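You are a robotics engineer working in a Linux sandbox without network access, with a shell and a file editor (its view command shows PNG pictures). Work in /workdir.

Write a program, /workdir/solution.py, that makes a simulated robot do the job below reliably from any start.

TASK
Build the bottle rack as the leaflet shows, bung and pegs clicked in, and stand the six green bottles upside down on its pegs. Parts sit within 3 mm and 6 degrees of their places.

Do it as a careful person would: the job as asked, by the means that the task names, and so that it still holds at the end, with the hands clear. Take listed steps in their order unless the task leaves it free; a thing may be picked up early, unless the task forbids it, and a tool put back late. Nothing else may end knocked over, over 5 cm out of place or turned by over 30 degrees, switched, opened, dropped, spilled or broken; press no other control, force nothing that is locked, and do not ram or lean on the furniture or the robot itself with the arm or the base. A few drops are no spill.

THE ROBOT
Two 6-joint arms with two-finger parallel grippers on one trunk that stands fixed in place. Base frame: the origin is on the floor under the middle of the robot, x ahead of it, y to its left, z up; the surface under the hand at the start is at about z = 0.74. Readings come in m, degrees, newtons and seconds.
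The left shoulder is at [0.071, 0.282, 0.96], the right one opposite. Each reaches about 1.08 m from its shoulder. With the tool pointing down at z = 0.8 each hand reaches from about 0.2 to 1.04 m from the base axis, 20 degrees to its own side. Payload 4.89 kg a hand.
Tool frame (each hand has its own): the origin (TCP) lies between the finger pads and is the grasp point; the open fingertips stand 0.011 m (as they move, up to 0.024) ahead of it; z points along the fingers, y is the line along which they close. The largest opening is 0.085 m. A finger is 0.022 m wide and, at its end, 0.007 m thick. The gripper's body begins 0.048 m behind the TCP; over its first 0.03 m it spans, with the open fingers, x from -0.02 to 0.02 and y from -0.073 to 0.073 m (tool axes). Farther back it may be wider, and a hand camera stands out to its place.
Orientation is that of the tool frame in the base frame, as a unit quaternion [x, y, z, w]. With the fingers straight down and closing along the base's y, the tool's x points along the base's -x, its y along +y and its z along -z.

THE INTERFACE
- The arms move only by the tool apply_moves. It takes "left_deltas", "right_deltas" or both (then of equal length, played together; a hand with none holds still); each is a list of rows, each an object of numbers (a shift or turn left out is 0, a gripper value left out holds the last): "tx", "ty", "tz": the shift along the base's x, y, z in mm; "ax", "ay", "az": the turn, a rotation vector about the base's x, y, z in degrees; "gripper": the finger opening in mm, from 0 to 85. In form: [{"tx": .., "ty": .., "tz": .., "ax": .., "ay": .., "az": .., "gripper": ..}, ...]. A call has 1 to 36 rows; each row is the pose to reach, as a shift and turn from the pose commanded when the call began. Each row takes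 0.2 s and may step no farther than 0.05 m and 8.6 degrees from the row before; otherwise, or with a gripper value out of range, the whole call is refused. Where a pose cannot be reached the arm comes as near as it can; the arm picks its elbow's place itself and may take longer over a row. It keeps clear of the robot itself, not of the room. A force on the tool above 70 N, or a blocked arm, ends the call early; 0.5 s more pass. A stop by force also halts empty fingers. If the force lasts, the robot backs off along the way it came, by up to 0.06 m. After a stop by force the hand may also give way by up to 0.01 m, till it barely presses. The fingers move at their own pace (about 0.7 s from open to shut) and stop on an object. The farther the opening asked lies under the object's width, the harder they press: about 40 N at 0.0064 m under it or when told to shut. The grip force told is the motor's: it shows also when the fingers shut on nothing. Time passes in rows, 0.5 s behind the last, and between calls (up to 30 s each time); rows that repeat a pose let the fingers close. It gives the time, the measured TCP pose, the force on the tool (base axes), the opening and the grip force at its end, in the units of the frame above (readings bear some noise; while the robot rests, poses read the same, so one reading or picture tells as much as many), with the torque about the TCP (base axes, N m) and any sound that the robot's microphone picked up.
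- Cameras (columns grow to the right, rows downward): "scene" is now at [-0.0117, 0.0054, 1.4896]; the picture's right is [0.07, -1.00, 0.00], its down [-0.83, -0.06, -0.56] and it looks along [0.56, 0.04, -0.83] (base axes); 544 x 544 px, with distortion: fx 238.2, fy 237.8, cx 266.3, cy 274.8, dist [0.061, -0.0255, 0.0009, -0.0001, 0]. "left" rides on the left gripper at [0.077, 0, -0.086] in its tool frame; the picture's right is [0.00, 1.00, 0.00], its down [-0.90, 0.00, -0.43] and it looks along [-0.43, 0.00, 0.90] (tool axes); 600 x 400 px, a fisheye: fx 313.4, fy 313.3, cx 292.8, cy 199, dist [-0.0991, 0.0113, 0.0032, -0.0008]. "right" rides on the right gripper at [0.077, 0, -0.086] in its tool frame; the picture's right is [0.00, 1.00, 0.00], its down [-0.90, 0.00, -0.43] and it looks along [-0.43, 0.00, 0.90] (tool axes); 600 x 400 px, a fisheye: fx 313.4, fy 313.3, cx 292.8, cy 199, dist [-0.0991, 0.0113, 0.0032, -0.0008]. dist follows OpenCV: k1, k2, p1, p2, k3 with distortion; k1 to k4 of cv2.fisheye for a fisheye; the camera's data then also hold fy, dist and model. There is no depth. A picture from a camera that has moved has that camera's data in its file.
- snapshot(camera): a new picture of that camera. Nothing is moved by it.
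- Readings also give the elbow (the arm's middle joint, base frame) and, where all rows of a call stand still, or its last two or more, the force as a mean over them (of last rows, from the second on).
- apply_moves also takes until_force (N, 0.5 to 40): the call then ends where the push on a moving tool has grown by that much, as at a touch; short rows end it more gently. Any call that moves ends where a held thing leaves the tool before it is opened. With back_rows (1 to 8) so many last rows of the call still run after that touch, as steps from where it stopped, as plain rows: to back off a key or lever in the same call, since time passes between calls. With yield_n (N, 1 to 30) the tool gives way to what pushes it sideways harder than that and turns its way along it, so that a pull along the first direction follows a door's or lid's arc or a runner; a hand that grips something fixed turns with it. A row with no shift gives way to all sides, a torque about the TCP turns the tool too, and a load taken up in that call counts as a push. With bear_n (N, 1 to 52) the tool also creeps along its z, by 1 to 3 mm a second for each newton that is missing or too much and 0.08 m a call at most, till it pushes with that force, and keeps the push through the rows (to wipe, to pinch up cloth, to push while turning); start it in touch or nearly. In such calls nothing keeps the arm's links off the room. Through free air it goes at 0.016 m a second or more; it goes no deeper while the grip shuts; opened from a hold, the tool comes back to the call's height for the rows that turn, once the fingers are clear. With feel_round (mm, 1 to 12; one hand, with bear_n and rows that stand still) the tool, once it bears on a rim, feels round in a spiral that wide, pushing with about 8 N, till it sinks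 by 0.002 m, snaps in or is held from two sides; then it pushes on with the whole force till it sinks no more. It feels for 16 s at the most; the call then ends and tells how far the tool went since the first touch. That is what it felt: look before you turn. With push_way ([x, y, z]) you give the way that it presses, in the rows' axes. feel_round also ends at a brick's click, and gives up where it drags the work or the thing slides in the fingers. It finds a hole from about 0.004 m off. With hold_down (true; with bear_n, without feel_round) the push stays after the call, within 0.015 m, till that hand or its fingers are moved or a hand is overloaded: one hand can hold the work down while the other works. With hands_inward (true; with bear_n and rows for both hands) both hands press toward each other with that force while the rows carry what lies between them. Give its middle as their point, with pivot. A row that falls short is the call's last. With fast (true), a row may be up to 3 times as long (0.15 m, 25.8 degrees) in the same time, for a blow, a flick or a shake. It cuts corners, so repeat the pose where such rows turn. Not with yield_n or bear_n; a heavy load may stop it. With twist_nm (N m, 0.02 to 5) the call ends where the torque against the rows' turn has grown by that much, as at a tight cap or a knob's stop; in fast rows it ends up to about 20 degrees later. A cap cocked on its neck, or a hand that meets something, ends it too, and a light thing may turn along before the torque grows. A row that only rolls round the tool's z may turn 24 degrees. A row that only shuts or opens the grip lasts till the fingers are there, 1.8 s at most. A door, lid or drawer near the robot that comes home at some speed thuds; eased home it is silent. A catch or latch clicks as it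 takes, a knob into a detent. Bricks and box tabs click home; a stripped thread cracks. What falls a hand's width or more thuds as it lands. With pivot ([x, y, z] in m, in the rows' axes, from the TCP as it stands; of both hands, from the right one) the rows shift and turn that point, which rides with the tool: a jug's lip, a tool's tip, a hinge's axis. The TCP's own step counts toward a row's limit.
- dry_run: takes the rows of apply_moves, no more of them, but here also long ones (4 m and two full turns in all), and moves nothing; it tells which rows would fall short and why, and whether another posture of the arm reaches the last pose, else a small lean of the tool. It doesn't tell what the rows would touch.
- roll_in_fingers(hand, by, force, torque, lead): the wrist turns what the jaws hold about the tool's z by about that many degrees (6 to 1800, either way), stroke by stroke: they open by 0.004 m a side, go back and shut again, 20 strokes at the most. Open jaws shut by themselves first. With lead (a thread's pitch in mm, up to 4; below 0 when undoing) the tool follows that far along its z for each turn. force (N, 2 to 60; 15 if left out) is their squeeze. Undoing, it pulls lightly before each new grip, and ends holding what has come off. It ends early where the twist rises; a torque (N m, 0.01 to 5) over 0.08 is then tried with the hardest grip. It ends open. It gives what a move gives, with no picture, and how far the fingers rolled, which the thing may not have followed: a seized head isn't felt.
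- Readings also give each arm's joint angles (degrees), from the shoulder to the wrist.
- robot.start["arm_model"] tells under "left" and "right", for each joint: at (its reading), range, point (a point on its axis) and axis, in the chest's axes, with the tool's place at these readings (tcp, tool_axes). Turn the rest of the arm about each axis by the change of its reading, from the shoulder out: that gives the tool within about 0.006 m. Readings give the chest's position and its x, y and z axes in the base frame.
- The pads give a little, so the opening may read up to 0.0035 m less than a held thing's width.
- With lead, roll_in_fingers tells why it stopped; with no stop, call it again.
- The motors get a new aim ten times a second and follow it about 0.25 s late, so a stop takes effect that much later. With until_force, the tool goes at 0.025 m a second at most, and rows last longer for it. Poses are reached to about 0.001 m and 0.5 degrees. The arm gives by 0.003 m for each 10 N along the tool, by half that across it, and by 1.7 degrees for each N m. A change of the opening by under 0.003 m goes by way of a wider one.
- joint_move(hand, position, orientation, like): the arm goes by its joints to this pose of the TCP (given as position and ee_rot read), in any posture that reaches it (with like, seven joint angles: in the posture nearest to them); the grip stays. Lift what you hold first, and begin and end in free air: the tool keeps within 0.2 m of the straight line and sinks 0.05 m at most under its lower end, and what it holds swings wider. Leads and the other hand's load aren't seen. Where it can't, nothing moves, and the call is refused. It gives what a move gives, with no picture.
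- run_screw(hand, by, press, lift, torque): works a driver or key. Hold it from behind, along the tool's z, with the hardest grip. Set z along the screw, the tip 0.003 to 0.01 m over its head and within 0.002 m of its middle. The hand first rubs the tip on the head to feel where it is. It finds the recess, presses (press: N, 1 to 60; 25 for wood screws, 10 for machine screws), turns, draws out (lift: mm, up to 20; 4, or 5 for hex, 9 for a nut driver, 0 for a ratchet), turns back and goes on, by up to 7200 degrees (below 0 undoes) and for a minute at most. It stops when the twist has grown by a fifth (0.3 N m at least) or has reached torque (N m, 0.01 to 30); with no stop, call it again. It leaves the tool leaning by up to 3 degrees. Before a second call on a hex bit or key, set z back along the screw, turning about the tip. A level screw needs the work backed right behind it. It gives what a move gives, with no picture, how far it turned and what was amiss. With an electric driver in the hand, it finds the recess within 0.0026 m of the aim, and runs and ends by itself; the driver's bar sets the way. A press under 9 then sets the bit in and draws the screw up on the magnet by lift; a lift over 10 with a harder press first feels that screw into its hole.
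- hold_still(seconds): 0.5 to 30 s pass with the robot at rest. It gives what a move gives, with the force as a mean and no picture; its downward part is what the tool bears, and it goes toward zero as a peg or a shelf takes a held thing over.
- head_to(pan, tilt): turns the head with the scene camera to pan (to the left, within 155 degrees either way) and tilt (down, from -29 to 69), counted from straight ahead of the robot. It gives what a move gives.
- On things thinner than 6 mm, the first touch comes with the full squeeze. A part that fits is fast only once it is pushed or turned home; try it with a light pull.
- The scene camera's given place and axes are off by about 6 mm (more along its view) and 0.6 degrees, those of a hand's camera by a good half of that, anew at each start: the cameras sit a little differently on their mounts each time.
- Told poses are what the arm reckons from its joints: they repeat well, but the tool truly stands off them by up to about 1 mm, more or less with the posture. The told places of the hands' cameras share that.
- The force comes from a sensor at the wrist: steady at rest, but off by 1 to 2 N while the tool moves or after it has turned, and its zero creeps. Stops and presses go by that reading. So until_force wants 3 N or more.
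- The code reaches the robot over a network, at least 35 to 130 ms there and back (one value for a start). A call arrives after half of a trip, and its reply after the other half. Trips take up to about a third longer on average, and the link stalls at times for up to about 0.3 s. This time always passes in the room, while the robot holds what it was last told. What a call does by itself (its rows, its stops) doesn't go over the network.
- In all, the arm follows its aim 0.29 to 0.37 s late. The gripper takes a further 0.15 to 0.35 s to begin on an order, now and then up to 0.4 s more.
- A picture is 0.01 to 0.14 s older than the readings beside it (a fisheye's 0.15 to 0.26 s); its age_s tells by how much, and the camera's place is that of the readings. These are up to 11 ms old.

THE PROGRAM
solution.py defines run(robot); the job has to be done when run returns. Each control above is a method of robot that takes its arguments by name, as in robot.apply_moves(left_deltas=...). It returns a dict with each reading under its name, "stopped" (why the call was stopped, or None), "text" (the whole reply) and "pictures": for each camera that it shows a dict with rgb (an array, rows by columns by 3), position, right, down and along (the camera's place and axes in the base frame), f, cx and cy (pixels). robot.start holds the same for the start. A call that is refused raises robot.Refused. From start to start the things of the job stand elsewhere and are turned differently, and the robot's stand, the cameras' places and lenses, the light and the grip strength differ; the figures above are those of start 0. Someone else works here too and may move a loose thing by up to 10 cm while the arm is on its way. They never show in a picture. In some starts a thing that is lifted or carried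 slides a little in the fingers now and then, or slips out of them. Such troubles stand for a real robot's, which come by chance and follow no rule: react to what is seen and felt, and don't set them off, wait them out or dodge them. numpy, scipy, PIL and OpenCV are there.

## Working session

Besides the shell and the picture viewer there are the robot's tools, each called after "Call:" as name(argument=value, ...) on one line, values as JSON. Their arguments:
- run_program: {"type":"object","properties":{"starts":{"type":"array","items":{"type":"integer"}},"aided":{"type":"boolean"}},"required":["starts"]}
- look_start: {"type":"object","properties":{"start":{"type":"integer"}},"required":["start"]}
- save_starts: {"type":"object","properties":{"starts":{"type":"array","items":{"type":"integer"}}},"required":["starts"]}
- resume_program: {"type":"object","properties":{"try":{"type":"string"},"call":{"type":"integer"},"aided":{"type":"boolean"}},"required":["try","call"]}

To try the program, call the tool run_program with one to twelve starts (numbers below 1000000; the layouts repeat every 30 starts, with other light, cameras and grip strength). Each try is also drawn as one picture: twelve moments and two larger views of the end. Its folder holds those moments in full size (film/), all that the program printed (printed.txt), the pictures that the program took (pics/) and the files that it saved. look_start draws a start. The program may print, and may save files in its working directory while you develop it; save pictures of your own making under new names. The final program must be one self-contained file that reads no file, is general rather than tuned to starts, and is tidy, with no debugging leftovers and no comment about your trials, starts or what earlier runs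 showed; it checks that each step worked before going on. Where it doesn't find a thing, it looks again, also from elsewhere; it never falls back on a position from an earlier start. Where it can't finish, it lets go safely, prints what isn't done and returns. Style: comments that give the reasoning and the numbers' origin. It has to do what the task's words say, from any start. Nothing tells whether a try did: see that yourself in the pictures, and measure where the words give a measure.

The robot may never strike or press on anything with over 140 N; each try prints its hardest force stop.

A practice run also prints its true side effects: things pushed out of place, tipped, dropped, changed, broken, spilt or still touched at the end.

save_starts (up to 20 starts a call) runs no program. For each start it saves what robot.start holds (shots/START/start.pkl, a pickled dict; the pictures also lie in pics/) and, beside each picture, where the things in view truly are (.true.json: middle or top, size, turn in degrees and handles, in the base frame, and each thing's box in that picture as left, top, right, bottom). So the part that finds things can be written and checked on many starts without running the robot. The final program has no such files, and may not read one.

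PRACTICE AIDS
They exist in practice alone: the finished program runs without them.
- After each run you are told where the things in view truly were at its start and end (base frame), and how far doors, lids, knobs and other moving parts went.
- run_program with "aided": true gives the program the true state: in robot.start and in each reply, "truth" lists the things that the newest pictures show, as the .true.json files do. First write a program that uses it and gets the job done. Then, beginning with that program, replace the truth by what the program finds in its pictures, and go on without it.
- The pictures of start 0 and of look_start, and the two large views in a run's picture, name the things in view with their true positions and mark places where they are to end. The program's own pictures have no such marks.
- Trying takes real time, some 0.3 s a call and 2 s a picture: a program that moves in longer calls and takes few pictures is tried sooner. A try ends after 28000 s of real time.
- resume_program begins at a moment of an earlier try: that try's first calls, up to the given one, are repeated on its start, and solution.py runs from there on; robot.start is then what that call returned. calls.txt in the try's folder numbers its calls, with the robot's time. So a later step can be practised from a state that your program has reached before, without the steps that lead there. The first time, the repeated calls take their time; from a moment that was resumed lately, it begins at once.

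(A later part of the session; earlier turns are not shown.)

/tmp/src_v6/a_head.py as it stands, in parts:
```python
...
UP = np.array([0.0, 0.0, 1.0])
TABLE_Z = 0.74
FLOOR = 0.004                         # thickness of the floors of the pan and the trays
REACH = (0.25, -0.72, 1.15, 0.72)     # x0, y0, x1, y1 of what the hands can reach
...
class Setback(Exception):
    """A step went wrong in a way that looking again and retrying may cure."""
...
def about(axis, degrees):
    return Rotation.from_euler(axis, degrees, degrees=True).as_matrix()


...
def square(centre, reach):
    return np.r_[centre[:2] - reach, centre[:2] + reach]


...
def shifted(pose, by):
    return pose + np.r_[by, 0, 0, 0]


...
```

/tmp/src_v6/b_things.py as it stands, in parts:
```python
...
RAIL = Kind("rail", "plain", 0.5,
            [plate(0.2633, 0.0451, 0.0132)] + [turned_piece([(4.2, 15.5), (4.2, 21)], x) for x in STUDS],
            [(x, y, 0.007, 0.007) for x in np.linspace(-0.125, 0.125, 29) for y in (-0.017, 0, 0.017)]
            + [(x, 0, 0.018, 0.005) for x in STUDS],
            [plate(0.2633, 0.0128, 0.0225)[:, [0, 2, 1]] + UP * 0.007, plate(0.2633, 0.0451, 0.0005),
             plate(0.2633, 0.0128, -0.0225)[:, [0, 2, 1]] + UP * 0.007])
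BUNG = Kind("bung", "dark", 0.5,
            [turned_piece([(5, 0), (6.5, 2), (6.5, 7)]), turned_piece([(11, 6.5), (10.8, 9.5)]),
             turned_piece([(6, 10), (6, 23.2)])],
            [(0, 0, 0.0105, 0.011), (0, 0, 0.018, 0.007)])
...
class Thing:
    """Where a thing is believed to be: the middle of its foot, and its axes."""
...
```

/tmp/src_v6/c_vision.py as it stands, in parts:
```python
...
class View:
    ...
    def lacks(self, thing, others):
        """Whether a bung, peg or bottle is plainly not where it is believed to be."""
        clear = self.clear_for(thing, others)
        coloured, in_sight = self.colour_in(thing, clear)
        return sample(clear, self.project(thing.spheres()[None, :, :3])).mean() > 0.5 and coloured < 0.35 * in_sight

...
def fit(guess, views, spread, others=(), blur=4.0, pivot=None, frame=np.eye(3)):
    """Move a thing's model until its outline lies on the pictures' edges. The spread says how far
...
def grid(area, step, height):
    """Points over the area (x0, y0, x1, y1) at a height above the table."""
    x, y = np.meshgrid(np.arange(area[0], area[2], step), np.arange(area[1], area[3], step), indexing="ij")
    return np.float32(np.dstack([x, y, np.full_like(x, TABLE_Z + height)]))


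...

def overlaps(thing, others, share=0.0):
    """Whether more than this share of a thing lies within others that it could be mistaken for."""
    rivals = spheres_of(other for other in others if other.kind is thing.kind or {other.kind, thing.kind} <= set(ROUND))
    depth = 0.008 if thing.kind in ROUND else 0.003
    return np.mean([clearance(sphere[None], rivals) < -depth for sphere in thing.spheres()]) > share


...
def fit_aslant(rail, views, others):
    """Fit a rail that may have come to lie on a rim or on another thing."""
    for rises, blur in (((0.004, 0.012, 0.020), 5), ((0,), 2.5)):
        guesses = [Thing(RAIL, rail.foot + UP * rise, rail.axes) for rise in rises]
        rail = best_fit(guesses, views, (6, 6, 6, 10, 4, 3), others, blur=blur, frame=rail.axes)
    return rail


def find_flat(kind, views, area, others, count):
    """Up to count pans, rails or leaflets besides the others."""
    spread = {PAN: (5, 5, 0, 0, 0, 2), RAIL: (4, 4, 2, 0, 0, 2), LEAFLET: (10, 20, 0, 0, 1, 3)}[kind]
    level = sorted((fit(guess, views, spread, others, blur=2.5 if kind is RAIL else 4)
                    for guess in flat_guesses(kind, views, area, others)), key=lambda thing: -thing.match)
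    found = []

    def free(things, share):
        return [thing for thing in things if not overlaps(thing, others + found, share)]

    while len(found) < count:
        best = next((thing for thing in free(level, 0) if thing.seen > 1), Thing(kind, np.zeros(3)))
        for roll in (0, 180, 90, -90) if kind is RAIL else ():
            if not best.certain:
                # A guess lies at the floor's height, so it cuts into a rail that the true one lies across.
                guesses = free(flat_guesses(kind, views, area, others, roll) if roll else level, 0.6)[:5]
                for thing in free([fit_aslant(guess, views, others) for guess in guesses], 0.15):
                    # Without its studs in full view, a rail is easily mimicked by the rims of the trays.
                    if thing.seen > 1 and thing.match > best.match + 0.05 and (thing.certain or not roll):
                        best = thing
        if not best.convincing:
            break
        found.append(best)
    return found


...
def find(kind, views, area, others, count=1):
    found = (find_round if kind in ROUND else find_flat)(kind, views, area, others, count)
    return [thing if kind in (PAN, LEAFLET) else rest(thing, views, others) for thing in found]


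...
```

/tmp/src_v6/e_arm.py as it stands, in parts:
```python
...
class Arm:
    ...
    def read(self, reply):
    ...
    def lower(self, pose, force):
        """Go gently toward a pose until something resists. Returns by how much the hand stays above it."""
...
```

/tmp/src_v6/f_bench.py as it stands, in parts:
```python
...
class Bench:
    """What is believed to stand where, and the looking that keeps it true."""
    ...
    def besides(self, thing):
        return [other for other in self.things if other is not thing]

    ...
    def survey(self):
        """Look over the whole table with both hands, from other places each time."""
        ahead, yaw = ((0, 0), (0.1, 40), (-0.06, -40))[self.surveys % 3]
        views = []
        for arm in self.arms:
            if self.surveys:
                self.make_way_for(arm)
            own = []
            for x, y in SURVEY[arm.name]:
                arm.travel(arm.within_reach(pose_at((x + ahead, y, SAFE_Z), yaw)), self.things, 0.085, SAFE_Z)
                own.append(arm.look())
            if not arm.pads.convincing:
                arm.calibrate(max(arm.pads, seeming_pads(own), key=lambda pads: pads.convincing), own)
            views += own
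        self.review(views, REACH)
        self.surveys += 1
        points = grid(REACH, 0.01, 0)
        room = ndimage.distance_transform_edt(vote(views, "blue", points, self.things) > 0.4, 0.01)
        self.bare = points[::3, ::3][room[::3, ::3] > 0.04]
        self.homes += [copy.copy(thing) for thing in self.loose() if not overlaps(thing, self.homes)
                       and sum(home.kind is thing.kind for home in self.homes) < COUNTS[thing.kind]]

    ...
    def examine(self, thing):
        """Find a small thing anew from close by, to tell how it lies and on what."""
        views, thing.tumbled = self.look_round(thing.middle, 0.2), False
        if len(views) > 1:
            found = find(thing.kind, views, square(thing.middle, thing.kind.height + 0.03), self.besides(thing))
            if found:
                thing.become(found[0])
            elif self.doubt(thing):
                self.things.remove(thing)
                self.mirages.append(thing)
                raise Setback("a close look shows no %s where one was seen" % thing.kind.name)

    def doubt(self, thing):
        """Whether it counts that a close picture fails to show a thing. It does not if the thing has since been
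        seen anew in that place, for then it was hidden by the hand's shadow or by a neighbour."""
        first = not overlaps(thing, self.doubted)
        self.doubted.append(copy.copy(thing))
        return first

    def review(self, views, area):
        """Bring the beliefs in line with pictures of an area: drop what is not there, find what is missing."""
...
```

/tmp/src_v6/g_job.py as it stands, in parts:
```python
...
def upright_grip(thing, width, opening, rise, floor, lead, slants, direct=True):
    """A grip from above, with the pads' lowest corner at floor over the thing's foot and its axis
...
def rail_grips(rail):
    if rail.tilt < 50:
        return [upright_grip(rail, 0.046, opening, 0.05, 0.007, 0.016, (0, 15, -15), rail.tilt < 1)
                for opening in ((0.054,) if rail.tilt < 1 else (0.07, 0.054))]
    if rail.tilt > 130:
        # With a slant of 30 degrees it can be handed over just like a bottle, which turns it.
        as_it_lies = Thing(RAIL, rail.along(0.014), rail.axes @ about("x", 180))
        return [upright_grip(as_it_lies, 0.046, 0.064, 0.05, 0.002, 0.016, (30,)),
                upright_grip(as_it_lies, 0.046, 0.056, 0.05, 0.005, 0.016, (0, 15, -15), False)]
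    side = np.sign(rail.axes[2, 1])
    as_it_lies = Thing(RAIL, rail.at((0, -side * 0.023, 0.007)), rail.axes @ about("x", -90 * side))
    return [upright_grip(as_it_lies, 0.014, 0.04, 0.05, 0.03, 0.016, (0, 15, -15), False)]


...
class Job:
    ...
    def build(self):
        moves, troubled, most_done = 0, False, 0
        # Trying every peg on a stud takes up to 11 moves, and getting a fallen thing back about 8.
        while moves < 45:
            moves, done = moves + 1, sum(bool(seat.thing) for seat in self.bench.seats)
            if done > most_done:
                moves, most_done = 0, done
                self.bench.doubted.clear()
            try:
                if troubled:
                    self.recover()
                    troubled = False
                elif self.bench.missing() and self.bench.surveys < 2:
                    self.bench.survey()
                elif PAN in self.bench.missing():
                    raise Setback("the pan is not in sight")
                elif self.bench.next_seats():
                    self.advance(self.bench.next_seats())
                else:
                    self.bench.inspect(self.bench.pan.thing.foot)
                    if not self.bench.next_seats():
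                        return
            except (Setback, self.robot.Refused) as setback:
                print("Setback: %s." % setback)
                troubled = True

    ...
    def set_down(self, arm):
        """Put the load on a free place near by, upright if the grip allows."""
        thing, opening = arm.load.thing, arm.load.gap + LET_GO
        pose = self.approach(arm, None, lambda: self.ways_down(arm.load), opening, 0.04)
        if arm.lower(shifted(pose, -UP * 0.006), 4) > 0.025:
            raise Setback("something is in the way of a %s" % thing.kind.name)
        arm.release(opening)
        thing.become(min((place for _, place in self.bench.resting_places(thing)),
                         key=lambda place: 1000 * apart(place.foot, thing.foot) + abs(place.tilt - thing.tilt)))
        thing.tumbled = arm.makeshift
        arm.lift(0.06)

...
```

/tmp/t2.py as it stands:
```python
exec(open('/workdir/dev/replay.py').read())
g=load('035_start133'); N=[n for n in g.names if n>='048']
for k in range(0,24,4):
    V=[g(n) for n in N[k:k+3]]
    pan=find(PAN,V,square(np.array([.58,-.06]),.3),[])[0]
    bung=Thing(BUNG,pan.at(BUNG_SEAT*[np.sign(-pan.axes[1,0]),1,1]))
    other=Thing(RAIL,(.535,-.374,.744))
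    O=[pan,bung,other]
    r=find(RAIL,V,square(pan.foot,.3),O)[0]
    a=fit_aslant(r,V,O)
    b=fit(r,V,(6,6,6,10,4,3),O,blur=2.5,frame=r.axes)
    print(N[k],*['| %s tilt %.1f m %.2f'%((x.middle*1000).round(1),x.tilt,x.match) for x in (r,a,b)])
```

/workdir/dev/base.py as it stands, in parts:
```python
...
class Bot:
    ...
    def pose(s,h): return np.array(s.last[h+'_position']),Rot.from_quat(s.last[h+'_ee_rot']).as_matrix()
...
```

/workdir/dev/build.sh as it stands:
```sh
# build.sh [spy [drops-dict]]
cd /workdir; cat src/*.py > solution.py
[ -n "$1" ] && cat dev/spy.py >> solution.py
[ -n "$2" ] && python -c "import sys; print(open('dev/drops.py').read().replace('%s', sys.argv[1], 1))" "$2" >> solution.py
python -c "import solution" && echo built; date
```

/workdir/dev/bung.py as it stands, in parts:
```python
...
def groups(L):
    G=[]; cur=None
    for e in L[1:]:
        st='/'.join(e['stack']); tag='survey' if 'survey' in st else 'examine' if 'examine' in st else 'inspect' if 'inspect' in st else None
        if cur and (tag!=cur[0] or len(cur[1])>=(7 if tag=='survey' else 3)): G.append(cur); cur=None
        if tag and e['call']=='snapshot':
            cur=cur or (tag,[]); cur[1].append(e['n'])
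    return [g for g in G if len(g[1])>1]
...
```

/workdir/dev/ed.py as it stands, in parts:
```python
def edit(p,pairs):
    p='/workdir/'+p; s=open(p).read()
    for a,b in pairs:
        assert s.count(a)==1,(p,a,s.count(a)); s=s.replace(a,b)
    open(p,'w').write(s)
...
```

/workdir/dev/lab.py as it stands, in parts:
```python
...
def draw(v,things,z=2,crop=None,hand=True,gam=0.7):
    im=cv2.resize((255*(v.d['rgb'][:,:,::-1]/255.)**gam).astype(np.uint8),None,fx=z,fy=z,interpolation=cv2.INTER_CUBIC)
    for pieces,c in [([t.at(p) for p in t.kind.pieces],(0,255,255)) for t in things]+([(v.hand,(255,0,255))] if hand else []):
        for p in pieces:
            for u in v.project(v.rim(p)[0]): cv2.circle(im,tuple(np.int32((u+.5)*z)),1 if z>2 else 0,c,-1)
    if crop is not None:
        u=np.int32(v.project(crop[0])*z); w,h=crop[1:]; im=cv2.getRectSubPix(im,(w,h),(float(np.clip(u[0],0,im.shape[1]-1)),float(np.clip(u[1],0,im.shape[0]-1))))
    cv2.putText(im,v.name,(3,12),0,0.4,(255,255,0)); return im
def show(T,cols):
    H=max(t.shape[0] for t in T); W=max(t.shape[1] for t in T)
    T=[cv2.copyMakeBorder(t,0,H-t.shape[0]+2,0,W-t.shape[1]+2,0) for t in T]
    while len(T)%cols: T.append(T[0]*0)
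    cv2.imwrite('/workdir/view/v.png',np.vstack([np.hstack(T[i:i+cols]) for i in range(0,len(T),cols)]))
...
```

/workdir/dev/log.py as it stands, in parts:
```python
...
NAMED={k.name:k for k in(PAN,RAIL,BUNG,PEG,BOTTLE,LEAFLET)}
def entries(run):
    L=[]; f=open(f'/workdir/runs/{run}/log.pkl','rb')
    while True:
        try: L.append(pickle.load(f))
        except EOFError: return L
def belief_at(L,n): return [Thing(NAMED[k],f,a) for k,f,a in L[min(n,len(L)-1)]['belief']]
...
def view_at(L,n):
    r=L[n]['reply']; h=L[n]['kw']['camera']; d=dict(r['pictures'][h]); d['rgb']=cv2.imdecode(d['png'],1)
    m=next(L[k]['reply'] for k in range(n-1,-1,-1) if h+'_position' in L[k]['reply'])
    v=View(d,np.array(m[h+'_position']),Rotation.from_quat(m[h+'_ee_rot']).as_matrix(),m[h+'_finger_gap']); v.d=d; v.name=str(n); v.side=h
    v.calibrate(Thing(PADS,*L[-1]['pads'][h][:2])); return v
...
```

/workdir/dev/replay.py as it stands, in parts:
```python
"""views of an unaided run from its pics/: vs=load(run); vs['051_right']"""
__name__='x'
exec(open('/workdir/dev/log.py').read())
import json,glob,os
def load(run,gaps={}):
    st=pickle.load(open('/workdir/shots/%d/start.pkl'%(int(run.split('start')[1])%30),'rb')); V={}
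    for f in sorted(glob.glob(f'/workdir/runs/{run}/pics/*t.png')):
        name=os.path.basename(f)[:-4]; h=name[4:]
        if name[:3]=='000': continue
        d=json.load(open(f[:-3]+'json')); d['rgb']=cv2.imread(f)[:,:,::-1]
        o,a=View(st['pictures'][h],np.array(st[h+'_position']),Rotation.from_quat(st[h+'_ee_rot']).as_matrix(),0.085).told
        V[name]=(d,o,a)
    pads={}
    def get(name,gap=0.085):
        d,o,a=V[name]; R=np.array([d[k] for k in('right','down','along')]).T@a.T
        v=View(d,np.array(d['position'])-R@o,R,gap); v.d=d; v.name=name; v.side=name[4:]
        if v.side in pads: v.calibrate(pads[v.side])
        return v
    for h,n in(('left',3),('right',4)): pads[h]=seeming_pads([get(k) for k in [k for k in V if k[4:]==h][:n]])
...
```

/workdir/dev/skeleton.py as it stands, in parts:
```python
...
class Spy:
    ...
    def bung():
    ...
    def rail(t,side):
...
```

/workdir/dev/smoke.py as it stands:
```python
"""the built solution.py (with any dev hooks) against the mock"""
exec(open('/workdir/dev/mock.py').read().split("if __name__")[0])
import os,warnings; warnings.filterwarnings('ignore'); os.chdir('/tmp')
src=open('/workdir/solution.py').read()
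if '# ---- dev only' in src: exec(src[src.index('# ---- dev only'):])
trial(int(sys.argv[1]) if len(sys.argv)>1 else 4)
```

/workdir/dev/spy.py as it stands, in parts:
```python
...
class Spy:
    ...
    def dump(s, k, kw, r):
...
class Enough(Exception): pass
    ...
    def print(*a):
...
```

```bash
cd /workdir && cat > /tmp/e4.py <<'EOF'
import sys; sys.path.insert(0,'/workdir/dev')
from ed import *
edit('src/c_vision.py',[('''        for roll in (0, 180, 90, -90) if kind is RAIL else ():
''','''        if kind is RAIL and best.lowest > TABLE_Z + FLOOR + 0.002:
            # With one edge up on a rib it looks much as if it floated level. The tilt is measured to 4 degrees.
            aslant = fit_aslant(best, views, others)
            best = aslant if aslant.tilt > 6 and aslant.match > best.match - 0.02 else best
        for roll in (0, 180, 90, -90) if kind is RAIL else ():
''')])
edit('src/g_job.py',[('''        return [upright_grip(rail, 0.046, opening, 0.05, 0.007, 0.016, (0, 15, -15), rail.tilt < 1)
                for opening in ((0.054,) if rail.tilt < 1 else (0.07, 0.054))]
''','''        # The last grip goes down to the rail's very foot, in case that an edge lies lower than it seems to.
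        return ([upright_grip(rail, 0.046, opening, 0.05, 0.007, 0.016, (0, 15, -15), rail.tilt < 1)
                 for opening in ((0.054,) if rail.tilt < 1 else (0.07, 0.054))]
                + [upright_grip(rail, 0.046, 0.062, 0.05, 0.001, 0.016, (0, 15, -15), False)])
'''),
('''        # Trying every peg on a stud takes up to 11 moves, and getting a fallen thing back about 8.
        while moves < 45:
''','''        # Trying every peg on a stud takes up to 11 moves, and getting a fallen thing back about 8. After
        # 12 missed grasps in a row every grip has been tried, and more would only push things about.
        while moves < 45 and len(self.fumbles) < 12:
''')])
EOF
python /tmp/e4.py && python /tmp/t2.py && sh dev/build.sh spy && python dev/smoke.py 13; cat dev/drops.py
```

```text
048_right | [625.8 -79.1 762.2] tilt 16.6 m 0.89 | [625.8 -79.1 756.6] tilt 16.6 m 0.89 | [625.7 -79.1 756.6] tilt 16.7 m 0.90
064_right | [621.6 -77.2 761.7] tilt 14.3 m 0.82 | [621.6 -77.2 757.2] tilt 14.3 m 0.82 | [621.6 -77.2 757.2] tilt 14.3 m 0.82
079_right | [617.5 -75.8 760.9] tilt 13.2 m 0.84 | [617.5 -75.8 757.3] tilt 13.4 m 0.84 | [617.5 -75.8 757.4] tilt 13.2 m 0.84
094_right | [612.9 -74.6 761.2] tilt 13.5 m 0.84 | [612.9 -74.6 757.1] tilt 13.5 m 0.84 | [612.9 -74.6 757.1] tilt 13.5 m 0.84
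108_right | [607.2 -72.8 761.1] tilt 13.9 m 0.84 | [607.2 -72.8 757.2] tilt 13.9 m 0.84 | [607.2 -72.8 757.2] tilt 13.9 m 0.84
122_right | [602.9 -71.5 760.8] tilt 13.9 m 0.85 | [602.9 -71.5 756.6] tilt 13.9 m 0.85 | [602.9 -71.5 756.7] tilt 13.9 m 0.85
built
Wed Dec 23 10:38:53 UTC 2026
349 The rack is built and holds the six bottles.
13 0 OK  bad 0 time 675 calls 349 pics 67 cpu 14 minroom 0.0177 rail 29
      102 let go peg drop 0.000 -> [ 0.54 -0.3   0.78] tilt 0 yaw -12
# practice only: let the load go on purpose now and then, to exercise the recovery
DROPS = %s      # kind: (chance per grasp, most drops)
def HOOK(s, k, kw):
    if 'rng' not in s.__dict__:
        s.rng = np.random.default_rng(int(abs(s.start['pictures']['left']['f'] * 1e3 + s.start['left_position'][0] * 1e7)) + DROPS.get('seed', 0)); s.plan = {}; s.done = {}
    if s.n > DROPS.get('calls', 650) or 'until' in DROPS and all(x.thing for x in s.job.bench.steps[DROPS['until']]): raise Enough
    if k != 'apply_moves' or 'bear_n' in kw: return
    h = 'left' if 'left_deltas' in kw else 'right'; arm = getattr(s.job, h); rows = kw[h + '_deltas']
    if not arm.load: s.plan.pop(h, None); return
    if all(a.load for a in s.job.arms) or arm.clicked and arm.load.thing.lowest < 0.76 and 'lift' not in str(sys._getframe(4)): return
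    name = arm.load.thing.kind.name; chance, most = DROPS.get(name, (0, 0))
    if h not in s.plan:
        s.plan[h] = int(s.rng.integers(3, DROPS.get('rows', 36) if name == 'bottle' else 20)) if s.rng.random() < chance and s.done.get(name, 0) < most and not arm.makeshift else 10 ** 6
    if s.plan[h] >= len(rows): s.plan[h] -= len(rows); return
    i = s.plan.pop(h); s.done[name] = s.done.get(name, 0) + 1
    rows = [dict(r) for r in (rows + rows[-1:] * 4)[:min(i + 4, 36)]]; rows[i]['gripper'] = min(85, arm.gap * 1000 + 25)
    r = s.r.apply_moves(**{h + '_deltas': rows})
    if abs(pose_of(r[h + '_position'], Rotation.from_quat(r[h + '_ee_rot']).as_matrix())[5]) > 25:     # it lies on the lower finger: jerk away
        back = -Rotation.from_quat(r[h + '_ee_rot']).as_matrix()[:, 2] * 40
        r = s.r.apply_moves(**{h + '_deltas': [dict(tx=back[0], ty=back[1], tz=back[2])] * 2})
    print('DROP', name, h, np.round(r[h + '_position'], 2))
    return dict(r, stopped='the held thing left the tool')
```

```bash
cd /workdir && sh dev/build.sh spy "{'until':'the second rail'}"
```

```text
built
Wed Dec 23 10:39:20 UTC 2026
```

Call:
run_program(starts=[133], aided=true)

```text
start 133: the program ran to its end; ended at 1313 s after 402 calls; force stops 0; side effects: drier bung on the floor; picture: runs/037_start133/film.png
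truly, at the start (base frame, m): drip pan middle [0.589, -0.067, 0.749], turned -96.0 degrees; peg rail middle [0.535, -0.298, 0.755], turned 0.0 degrees; peg rail middle [0.535, -0.374, 0.755], turned 0.0 degrees; stubby beer bottle middle [0.405, 0.356, 0.819], turned 133.0 degrees; stubby beer bottle middle [0.387, 0.013, 0.815], turned -174.0 degrees; stubby beer bottle middle [0.4, 0.253, 0.819], turned -163.0 degrees; stubby beer bottle middle [0.522, 0.174, 0.819], turned 164.0 degrees; stubby beer bottle middle [0.629, 0.276, 0.819], turned -128.0 degrees; stubby beer bottle middle [0.616, 0.177, 0.819], turned 25.0 degrees; drain bung middle [0.763, -0.527, 0.752], turned -141.0 degrees; bottle peg middle [0.355, -0.254, 0.78], turned -62.0 degrees; bottle peg middle [0.584, -0.464, 0.784], turned -61.0 degrees; bottle peg middle [0.513, -0.46, 0.784], turned 115.0 degrees; bottle peg middle [0.423, -0.164, 0.78], turned -54.0 degrees; bottle peg middle [0.804, -0.407, 0.78], turned -71.0 degrees; bottle peg middle [0.678, -0.488, 0.784], turned -55.0 degrees
truly, at the end (base frame, m): drip pan middle [0.585, -0.059, 0.749], turned -95.0 degrees; peg rail middle [0.523, -0.265, 0.755], turned 9.0 degrees; peg rail middle [0.54, -0.331, 0.755], turned 11.0 degrees; stubby beer bottle middle [0.405, 0.356, 0.819], turned 133.0 degrees; stubby beer bottle middle [0.387, 0.013, 0.815], turned -174.0 degrees; stubby beer bottle middle [0.4, 0.253, 0.819], turned -163.0 degrees; stubby beer bottle middle [0.522, 0.174, 0.819], turned 164.0 degrees; stubby beer bottle middle [0.629, 0.276, 0.819], turned -128.0 degrees; stubby beer bottle middle [0.616, 0.177, 0.819], turned 25.0 degrees; drain bung middle [-0.298, -0.383, 0.012], turned -126.0 degrees; bottle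 peg middle [0.345, -0.249, 0.78], turned -75.0 degrees; bottle peg middle [0.612, -0.404, 0.784], turned -55.0 degrees; bottle peg middle [0.537, -0.426, 0.784], turned 127.0 degrees; bottle peg middle [0.423, -0.164, 0.78], turned -54.0 degrees; bottle peg middle [0.804, -0.407, 0.78], turned -71.0 degrees; bottle peg middle [0.687, -0.415, 0.784], turned -120.0 degrees
23 Setback: the right hand's load slipped out.
54 Setback: a close look shows no bung where one was seen.
67 Setback: a close look shows no bung where one was seen.
80 Setback: a close look shows no bung where one was seen.
109 Setback: a close look shows no bung where one was seen.
132 Setback: no bung is within sight and reach.
149 Setback: the right hand missed a bung.
193 Setback: the right hand missed a bung.
211 Setback: something is in the way of the right hand.
242 Setback: something is in the way of the right hand.
261 Setback: the right hand missed a bung.
277 Setback: a bung is not where it was seen.
295 Setback: the right hand missed a bung.
313 Setback: something is in the way of the right hand.
400 Setback: something is in the way of the right hand.
402 Not done: the bung (0 of 1 in place), the first rail (0 of 1 in place), the second rail (0 of 1 in place), the first row of pegs (0 of 3 in place), the second row of pegs (0 of 3 in place), the first row of bottles (0 of 3 in place), the second row of bottles (0 of 3 in place).
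```

```bash
cd /workdir && python dev/log.py 037_start133 28 75 | cut -c1-200
```

```text
28 inspect/look_round/travel r 517 -152 979 30 0 -0 g85 F[ 0  1 -2]
29 inspect/look_round/look
30 inspect/look_round/travel r 584 -190 979 91 -0 -0 g85 F[ 0  2 -3]
31 inspect/look_round/look
32 fetch/examine/look_round/travel r 533 -119 835 -28 -1 0 g85 F[ 0 -1  1]
33 fetch/examine/look_round/look
34 fetch/examine/look_round/travel r 532 -128 834 31 0 0 g85 F[ 0  1 -1]
35 fetch/examine/look_round/look
36 fetch/examine/look_round/travel r 541 -132 834 92 -0 0 g85 F[-1  2 -2]
37 fetch/examine/look_round/look
38 fetch/take/approach/travel r 544 -122 813 16 8 0 g36 F[ 0  0 -1]
39 fetch/take/approach/look
40 fetch/take/lower r 543 -122 772 15 8 -0 g36 F[0 0 0]
41 fetch/take/grip/fingers r 543 -122 772 16 7 -0 g22 F[0 0 0]
42 fetch/take/lift_off/lift r 543 -122 792 16 7 -0 g22 F[ 0  0 -1]
43 fetch/take/lift_off/lift r 543 -122 812 16 7 -0 g22 F[-1  0 -1]
44 set_down/approach/travel r 265 -175 801 20 -45 -0 g22 F[ 0  2 -1]
45 set_down/approach/look
46 set_down/lower r 266 -174 755 20 -45 0 g22 F[0 0 0]
47 set_down/release/fingers r 266 -174 755 20 -45 0 g34 F[0 0 0] HEARD thud, thud, thud, thud
48 set_down/lift r 266 -174 815 20 -45 -0 g34 F[0 0 0]
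49 fetch/examine/look_round/travel r 241 -179 836 -8 -0 0 g85 F[ 0 -2  0]
50 fetch/examine/look_round/look
        bung true [-0.298, -0.383, 0.012] yaw -126 tilt 0 | err [548 203 740] dyaw 0.0 tilt 0
51 fetch/examine/look_round/travel r 244 -187 834 51 0 -0 g85 F[0 0 0]
52 fetch/examine/look_round/look (same)
53 fetch/examine/look_round/travel r 254 -188 834 112 -0 -0 g85 F[ 0  1 -2]
54 fetch/examine/look_round/look
  >> Setback: a close look shows no bung where one was seen.
55  r 254 -188 834 112 -0 -0 g85 F[ 0  1 -2]
56 inspect/look_round/travel r 189 -161 979 -10 -0 -0 g85 F[ 0 -2  1]
57 inspect/look_round/look
58 inspect/look_round/travel r 215 -234 979 50 -0 0 g85 F[ 0  0 -1]
59 inspect/look_round/look
60 inspect/look_round/travel r 293 -247 980 110 0 0 g85 F[ 0  1 -2]
61 inspect/look_round/look
        bung true [-0.298, -0.383, 0.012] yaw -126 tilt 0 | err [664  99 740] dyaw 0.0 tilt 56
62 fetch/examine/look_round/travel r 358 -279 834 -36 -0 0 g85 F[ 0 -2  2]
63 fetch/examine/look_round/look (same)
64 fetch/examine/look_round/travel r 358 -288 835 24 -0 -0 g85 F[-1 -1  0]
65 fetch/examine/look_round/look (same)
66 fetch/examine/look_round/travel r 364 -293 833 84 0 -0 g85 F[ 0  1 -1]
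67 fetch/examine/look_round/look
  >> Setback: a close look shows no bung where one was seen.
68  r 364 -293 834 84 0 -0 g85 F[ 0  1 -1]
69 inspect/look_round/travel r 190 -161 979 -10 -0 -0 g85 F[ 0 -2  2]
70 inspect/look_round/look
71 inspect/look_round/travel r 215 -234 979 50 0 0 g85 F[ 0  0 -1]
72 inspect/look_round/look
73 inspect/look_round/travel r 293 -247 980 110 0 -0 g85 F[-1  1 -1]
74 inspect/look_round/look
        bung true [-0.298, -0.383, 0.012] yaw -126 tilt 0 | err [796 181 740] dyaw 0.0 tilt 32
75 fetch/examine/look_round/travel r 490 -197 834 -33 0 -0 g85 F[ 0 -3  2]
```

```bash
cd /workdir; cat > /tmp/t4.py <<'EOF'
exec(open('/workdir/dev/replay.py').read())
T=[]
runs=['037_start133']+['035_start%d'%i for i in range(130,142)]+['026_start%d'%i for i in range(120,130)]
for run in runs[int(sys.argv[1])::2]:
    g=load(run); V=[g(n) for n in g.names[:7]]
    b=Bench([]); b.review(V,REACH)
    P=grid(REACH,0.01,0); v=vote(V,'blue',P,b.things)
    pickle.dump((v,[(t.kind.name,t.foot,t.axes) for t in b.things]),open('/tmp/bare_%s.pkl'%run,'wb'))
EOF
(OMP_NUM_THREADS=1 python /tmp/t4.py 0 & OMP_NUM_THREADS=1 python /tmp/t4.py 1; wait); cat > /tmp/t5.py <<'EOF'
exec(open('/workdir/dev/replay.py').read())
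T=[]
for f in sorted(glob.glob('/tmp/bare_*.pkl')):
    v,B=pickle.load(open(f,'rb')); B=[Thing(NAMED[k],a,b) for k,a,b in B]; P=grid(REACH,0.01,0)
    room=ndimage.distance_transform_edt(v>0.4,0.01); ok=room>0.04
    if 'bare_table' in globals(): 
        vote=lambda *a: v
        pts=bare_table(None,B)
    else: pts=P[::3,::3][ok[::3,::3]]
    im=cv2.resize(np.uint8(np.dstack([v*255,v*120,v*60])),None,fx=2,fy=2,interpolation=0)
    px=lambda p:(int((p[1]+.72)*200),int((p[0]-.25)*200))
    for p in pts: cv2.circle(im,px(p),1,(0,255,255),-1)
    for t in B: cv2.circle(im,px(t.foot),2,(0,0,255),-1)
    im=np.ascontiguousarray(im[::-1,::-1]); cv2.putText(im,f[10:-4],(3,12),0,0.4,(255,255,255)); T.append(im)
show(T,5)
EOF
python /tmp/t5.py
```

```text
(no output)
```

View /workdir/view/v.png

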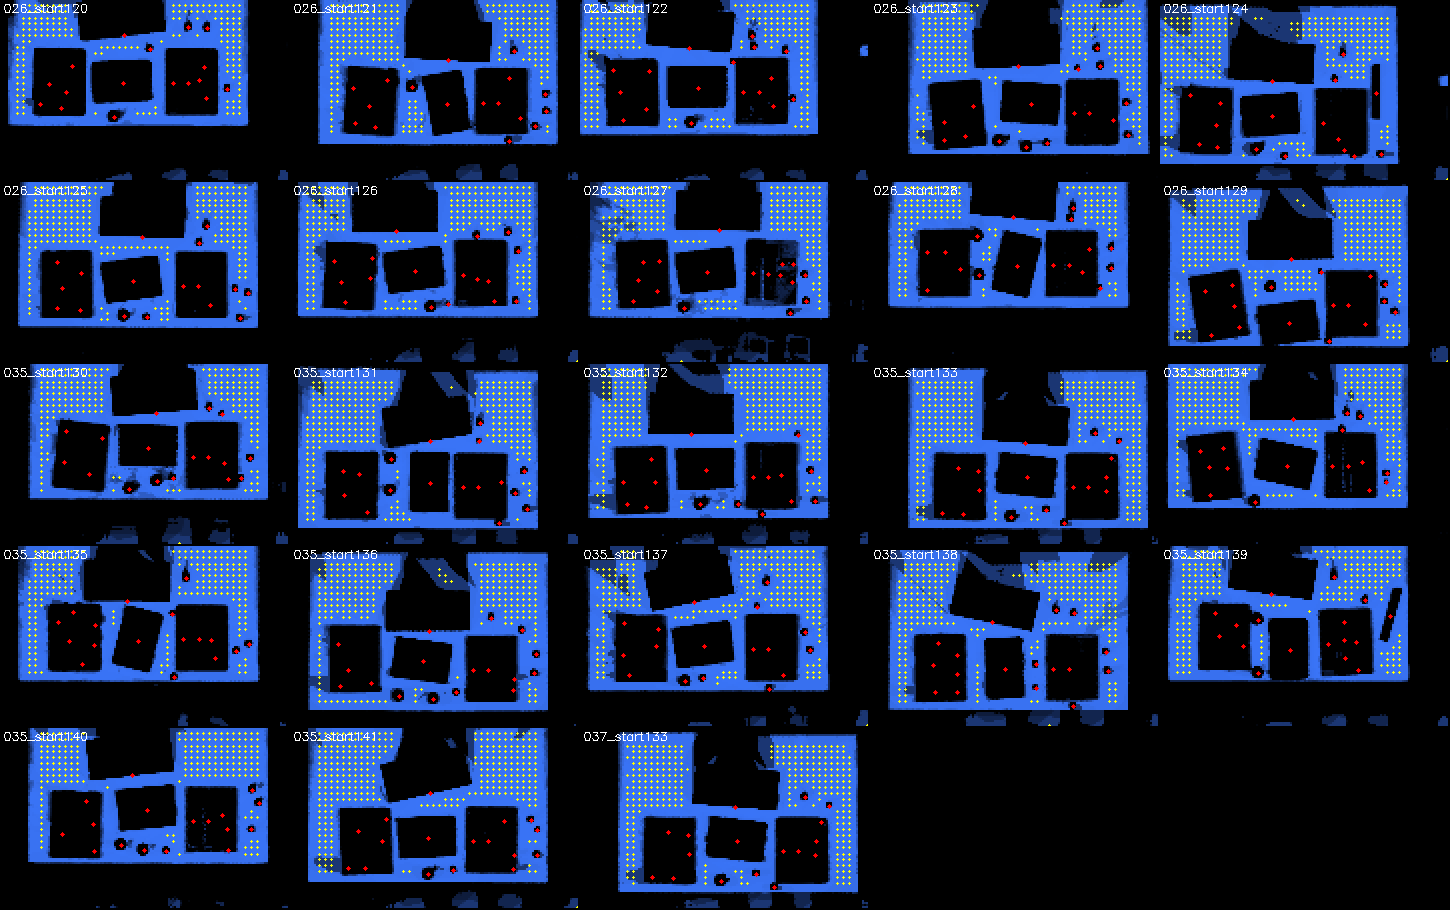

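```bash
cd /workdir && cat > /tmp/t6.py <<'EOF'
import sys; sys.argv=['x']
exec(open('/workdir/dev/bung.py').read())
L=entries('037_start133'); T=[]
for tag,ns in groups(L):
    if tag!='examine': continue
    B0=[b for b in belief_at(L,ns[-1]) if b.kind is BUNG]; B=belief_at(L,ns[-1]+1); b=[x for x in B if x.kind is BUNG]
    V=[view_at(L,n) for n in ns]; O=[x for x in B if x.kind is not BUNG]
    if b:
        f=fit(b[0],V,(1,1,3,1,1,1),O); print(ns,(b[0].middle*1000).round(),'tilt %d'%b[0].tilt,'match %.2f seen %.1f'%(f.match,f.seen),[round(fit(b[0],[v],(1,1,3,1,1,1),O).match,2) for v in V])
        T+=[draw(v,b,3,crop=(b[0].middle,230,200),hand=False) for v in V]
show(T,6)
EOF
python /tmp/t6.py
```

```text
[33, 35, 37] [ 540. -123.  754.] tilt 107 match 0.86 seen 3.0 [0.93, 0.86, 0.79]
[141, 143, 145] [ 364. -284.  753.] tilt 26 match 0.30 seen 2.9 [0.31, 0.17, 0.3]
[185, 187, 189] [ 358. -282.  752.] tilt 82 match 0.35 seen 2.7 [0.31, 0.33, 0.48]
[203, 205, 207] [ 353. -276.  752.] tilt 81 match 0.43 seen 2.2 [0.5, 0.37, 0.49]
[234, 236, 238] [ 355. -277.  751.] tilt 92 match 0.40 seen 2.6 [0.56, 0.36, 0.38]
[252, 254, 256] [ 354. -275.  750.] tilt 102 match 0.38 seen 2.4 [0.59, 0.39, 0.31]
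[271, 273, 275] [ 405. -301.  769.] tilt 49 match 0.02 seen 3.0 [0.0, 0.01, 0.02]
[287, 289, 291] [ 403. -303.  769.] tilt 54 match 0.01 seen 3.0 [0.05, 0.01, 0.01]
[305, 307, 309] [ 355. -276.  750.] tilt 104 match 0.35 seen 2.6 [0.41, 0.36, 0.36]
[323, 325, 327] [ 405. -301.  770.] tilt 62 match 0.01 seen 3.0 [0.04, 0.01, 0.0]
[341, 343, 345] [ 405. -300.  769.] tilt 48 match 0.00 seen 3.0 [0.0, 0.01, 0.02]
[359, 361, 363] [ 398. -267.  769.] tilt 121 match 0.09 seen 3.0 [0.13, 0.04, 0.03]
[392, 394, 396] [ 351. -270.  756.] tilt 48 match 0.16 seen 2.3 [0.18, 0.05, 0.13]
```

View /workdir/view/v.png

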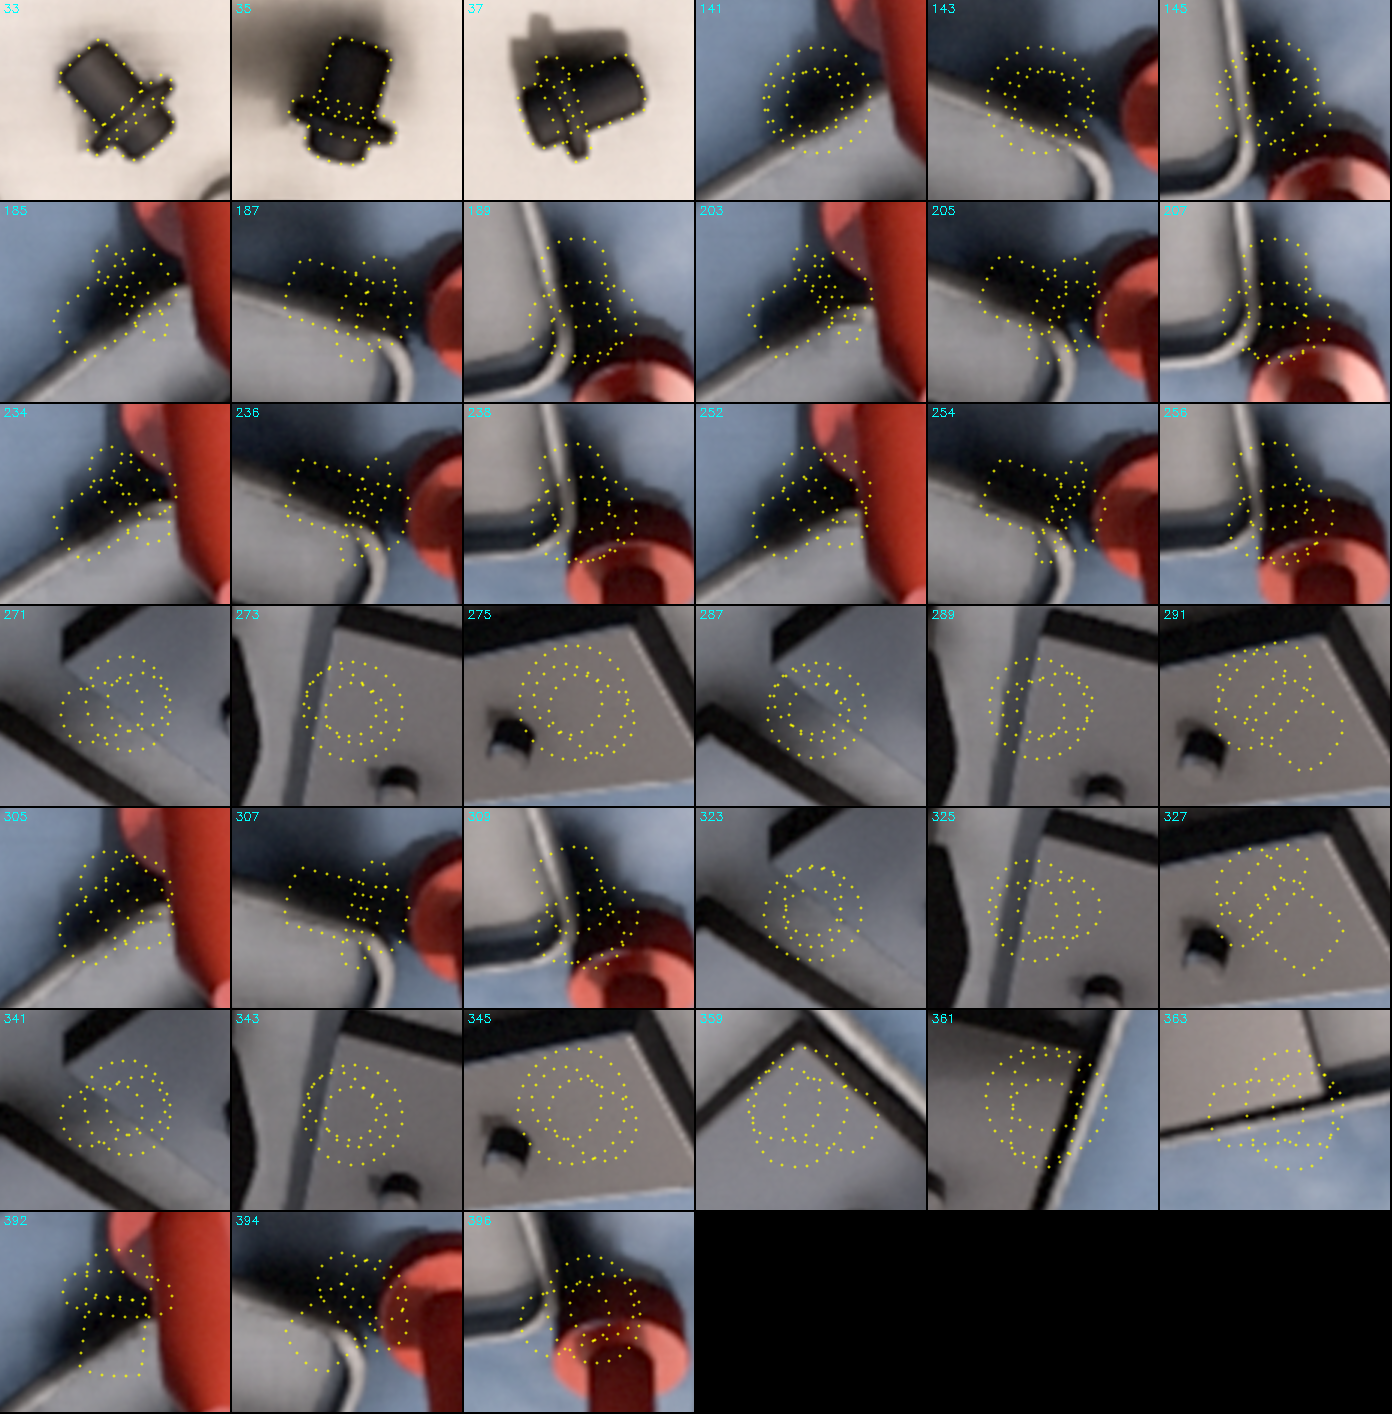

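```bash
cd /workdir && cat > /tmp/e5.py <<'EOF'
import sys; sys.path.insert(0,'/workdir/dev')
from ed import *
edit('src/c_vision.py',[('''def overlaps(thing, others, share=0.0):
''','''def bare_table(views, things):
    """Points on the table, 0.03 m apart, that are over 0.04 m from its edge and from all that stands on it.
    The floor and the robot have blue patches too, so only the largest blue area counts."""
    points = grid(REACH, 0.01, 0)
    areas = ndimage.label(ndimage.binary_erosion(vote(views, "blue", points, things) > 0.4))[0]
    room = ndimage.distance_transform_edt(areas == 1 + np.bincount(areas.ravel(), minlength=2)[1:].argmax(), 0.01)
    return points[::3, ::3][room[::3, ::3] > 0.03]


def overlaps(thing, others, share=0.0):
''')])
edit('src/f_bench.py',[('''        points = grid(REACH, 0.01, 0)
        room = ndimage.distance_transform_edt(vote(views, "blue", points, self.things) > 0.4, 0.01)
        self.bare = points[::3, ::3][room[::3, ::3] > 0.04]
''','''        self.bare = bare_table(views, self.things)
'''),
('''            found = find(thing.kind, views, square(thing.middle, thing.kind.height + 0.03), self.besides(thing))
''','''            others = self.besides(thing)
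            found = find(thing.kind, views, square(thing.middle, thing.kind.height + 0.03), others)
'''),
('''            elif self.doubt(thing):
''','''            elif self.doubt(thing) or all(view.lacks(thing, others) for view in views):
''')])
edit('src/g_job.py',[('''        """Put the load on a free place near by, upright if the grip allows."""
''','''        """Put the load on a free place near by, upright if the grip allows. It is only let go once it is
        felt to land, at a height that its uncertain seat in the fingers can account for."""
'''),
('''        if arm.lower(shifted(pose, -UP * 0.006), 4) > 0.025:
            raise Setback("something is in the way of a %s" % thing.kind.name)
''','''        arm.lower(shifted(pose, -UP * 0.016), 4)
        if not -0.014 < arm.position[2] - pose[2] < 0.019:
            arm.blocked.append(pose)
            raise Setback("a %s has not landed where it was to be put down" % thing.kind.name)
''')])
EOF
python /tmp/e5.py && python /tmp/t5.py; cat > /tmp/t7.py <<'EOF'
exec(open('/workdir/dev/replay.py').read())
# how did set_down/lower end in earlier runs?
for f in sorted(glob.glob('/workdir/runs/0[12][3458]*/log.pkl')):
    run=f.split('/')[-2]
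    if run[:3] in('013','014','015'): continue
    L=entries(run); out=[]
    for e,nx in zip(L,L[1:]):
        if 'set_down' in e['stack'] and 'lower' in e['stack'] and 'lower' not in nx['stack']:
            h='left' if 'left_deltas' in e['kw'] else 'right'
            if h not in e['loads']: continue
            k=e['belief'][e['loads'][h]][0]; m=e['n']
            while 'lower' in L[m]['stack']: m-=1
            z0=L[m-1]['reply'][h+'_position'][2]; r=e['reply']
            out.append('%s%.0f%s'%(k[:2],(r[h+'_position'][2]-z0+.04)*1e3,'' if r['stopped'] else '!'))
    print(run,*out)
EOF
python /tmp/t7.py
```

```text
018_start11 pe7 pe6 pe-1 pe1 bo1 bo6 bo-6!
018_start12
018_start15 bo-3
018_start2 bu10 pe9 pe9 bo4
018_start4
018_start5
018_start6 bo-0 bo-0 bo0 bo-1 bo0 bo13 bo-1 bo6 bo-0 bo-0 bo-8 bo-0 bo0 bo-0 bo0 bo-0 bo-0
018_start8 pe8
023_start32
023_start36
023_start39 bu1 bu6
023_start41 bu-0 bu0 bu3 bu1 bu4 bu1 bu3
023_start60 bu2 bu6 bu1
023_start80 bu3 bu6
023_start86 bu2 bu5
024_start16
024_start17
024_start18
024_start20
024_start21
024_start22
024_start23
024_start24
025_start26 pe7
025_start27 pe-0! pe9
025_start46 pe9 pe14 pe9 pe2 bo2
025_start47 pe1 pe3 bo8 bo2 bo1
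025_start48 pe7 bo1 bo0 bo5! bo8! bo1! bo1! bo1! bo2! bo2! bo2! bo2! bo2! bo7! bo1!
025_start50 pe1 pe3 pe0 bo1 bo1 bo-0
025_start51 bo1 bo2
025_start52 pe1 pe8 pe-1 pe0 bo1 bo1 bo2
025_start53 bo3
025_start54 pe10 pe10 bo2
```

View /workdir/view/v.png

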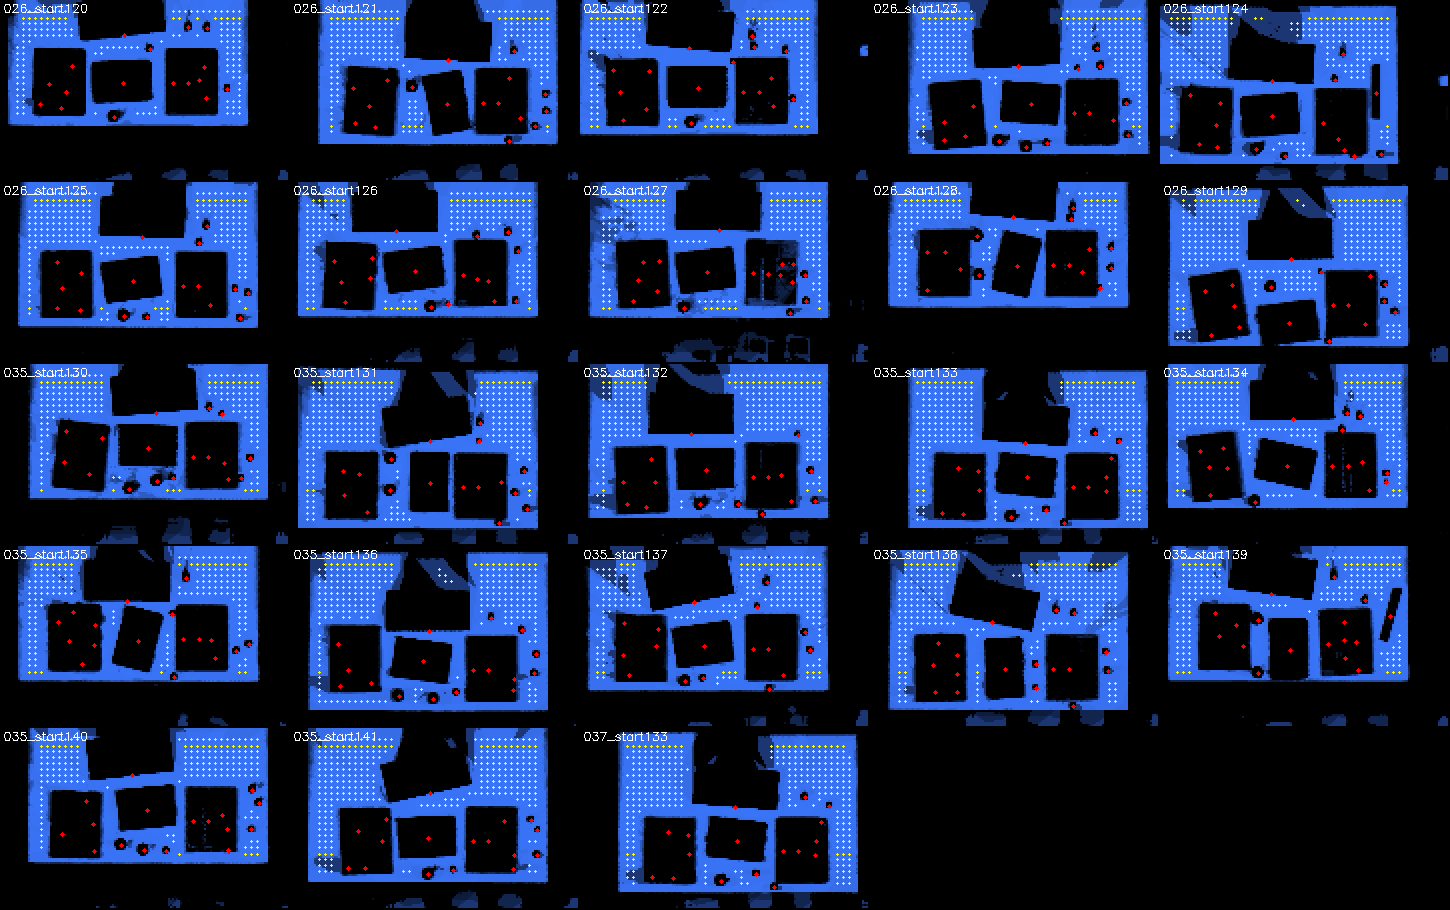

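```bash
cd /workdir && for r in 026_start123 026_start128 026_start129 035_start130 035_start135 035_start137; do echo $r $(cat runs/$r/printed.txt | grep -c slipped) $(grep slipped runs/$r/printed.txt | cut -d' ' -f3); awk '{t[NR]=$2; k[NR]=$4} $4=="hold_still"{s=""; for(i=NR-1;i>1&&k[i]!="snapshot";i--) s=sprintf("%.1f ",t[i]-t[i-1]) s; print "   call",$1,"t",$2,"since snapshot:",s}' runs/$r/calls.txt; done; ls runs/035_start137/film
```

```text
026_start123 2 right left
   call 45 t 111.6 since snapshot: 
   call 129 t 274.1 since snapshot: 3.6 1.5 1.8 1.9 
   call 234 t 481.9 since snapshot: 3.2 2.0 1.9 
026_start128 1 left
   call 178 t 369.8 since snapshot: 3.0 1.7 1.5 
026_start129 2 right left
   call 50 t 126.4 since snapshot: 3.4 2.5 2.4 
   call 76 t 177.8 since snapshot: 
   call 255 t 567.9 since snapshot: 3.2 1.8 1.6 
035_start130 1 left
   call 289 t 652.7 since snapshot: 3.4 1.9 1.8 1.4 
035_start135 1 left
   call 214 t 456.9 since snapshot: 3.1 1.9 1.7 1.3 2.5 
035_start137 2 left left
   call 249 t 528.7 since snapshot: 3.4 1.7 1.7 1.3 
   call 290 t 614.2 since snapshot: 3.0 1.7 1.7 1.3 
00_0s.png
01_51s.png
02_77s.png
03_121s.png
04_157s.png
05_198s.png
06_250s.png
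07_314s.png
08_390s.png
09_540s.png
10_671s.png
11_788s.png
```

```bash
cd /workdir && sh dev/build.sh spy "{'bung':(0.6,1),'rail':(0.8,2),'until':'the second rail','calls':280,'seed':5}" && python dev/smoke.py 5 | tail -3
```

```text
built
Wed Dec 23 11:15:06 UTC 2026
      72 let go rail drop 0.055 -> [ 0.68 -0.06  0.81] tilt 0 yaw 53
      106 let go rail drop 0.055 -> [ 0.48 -0.21  0.76] tilt 180 yaw 56
      136 let go rail drop 0.000 -> [ 0.64 -0.2   0.75] tilt 0 yaw -180
```

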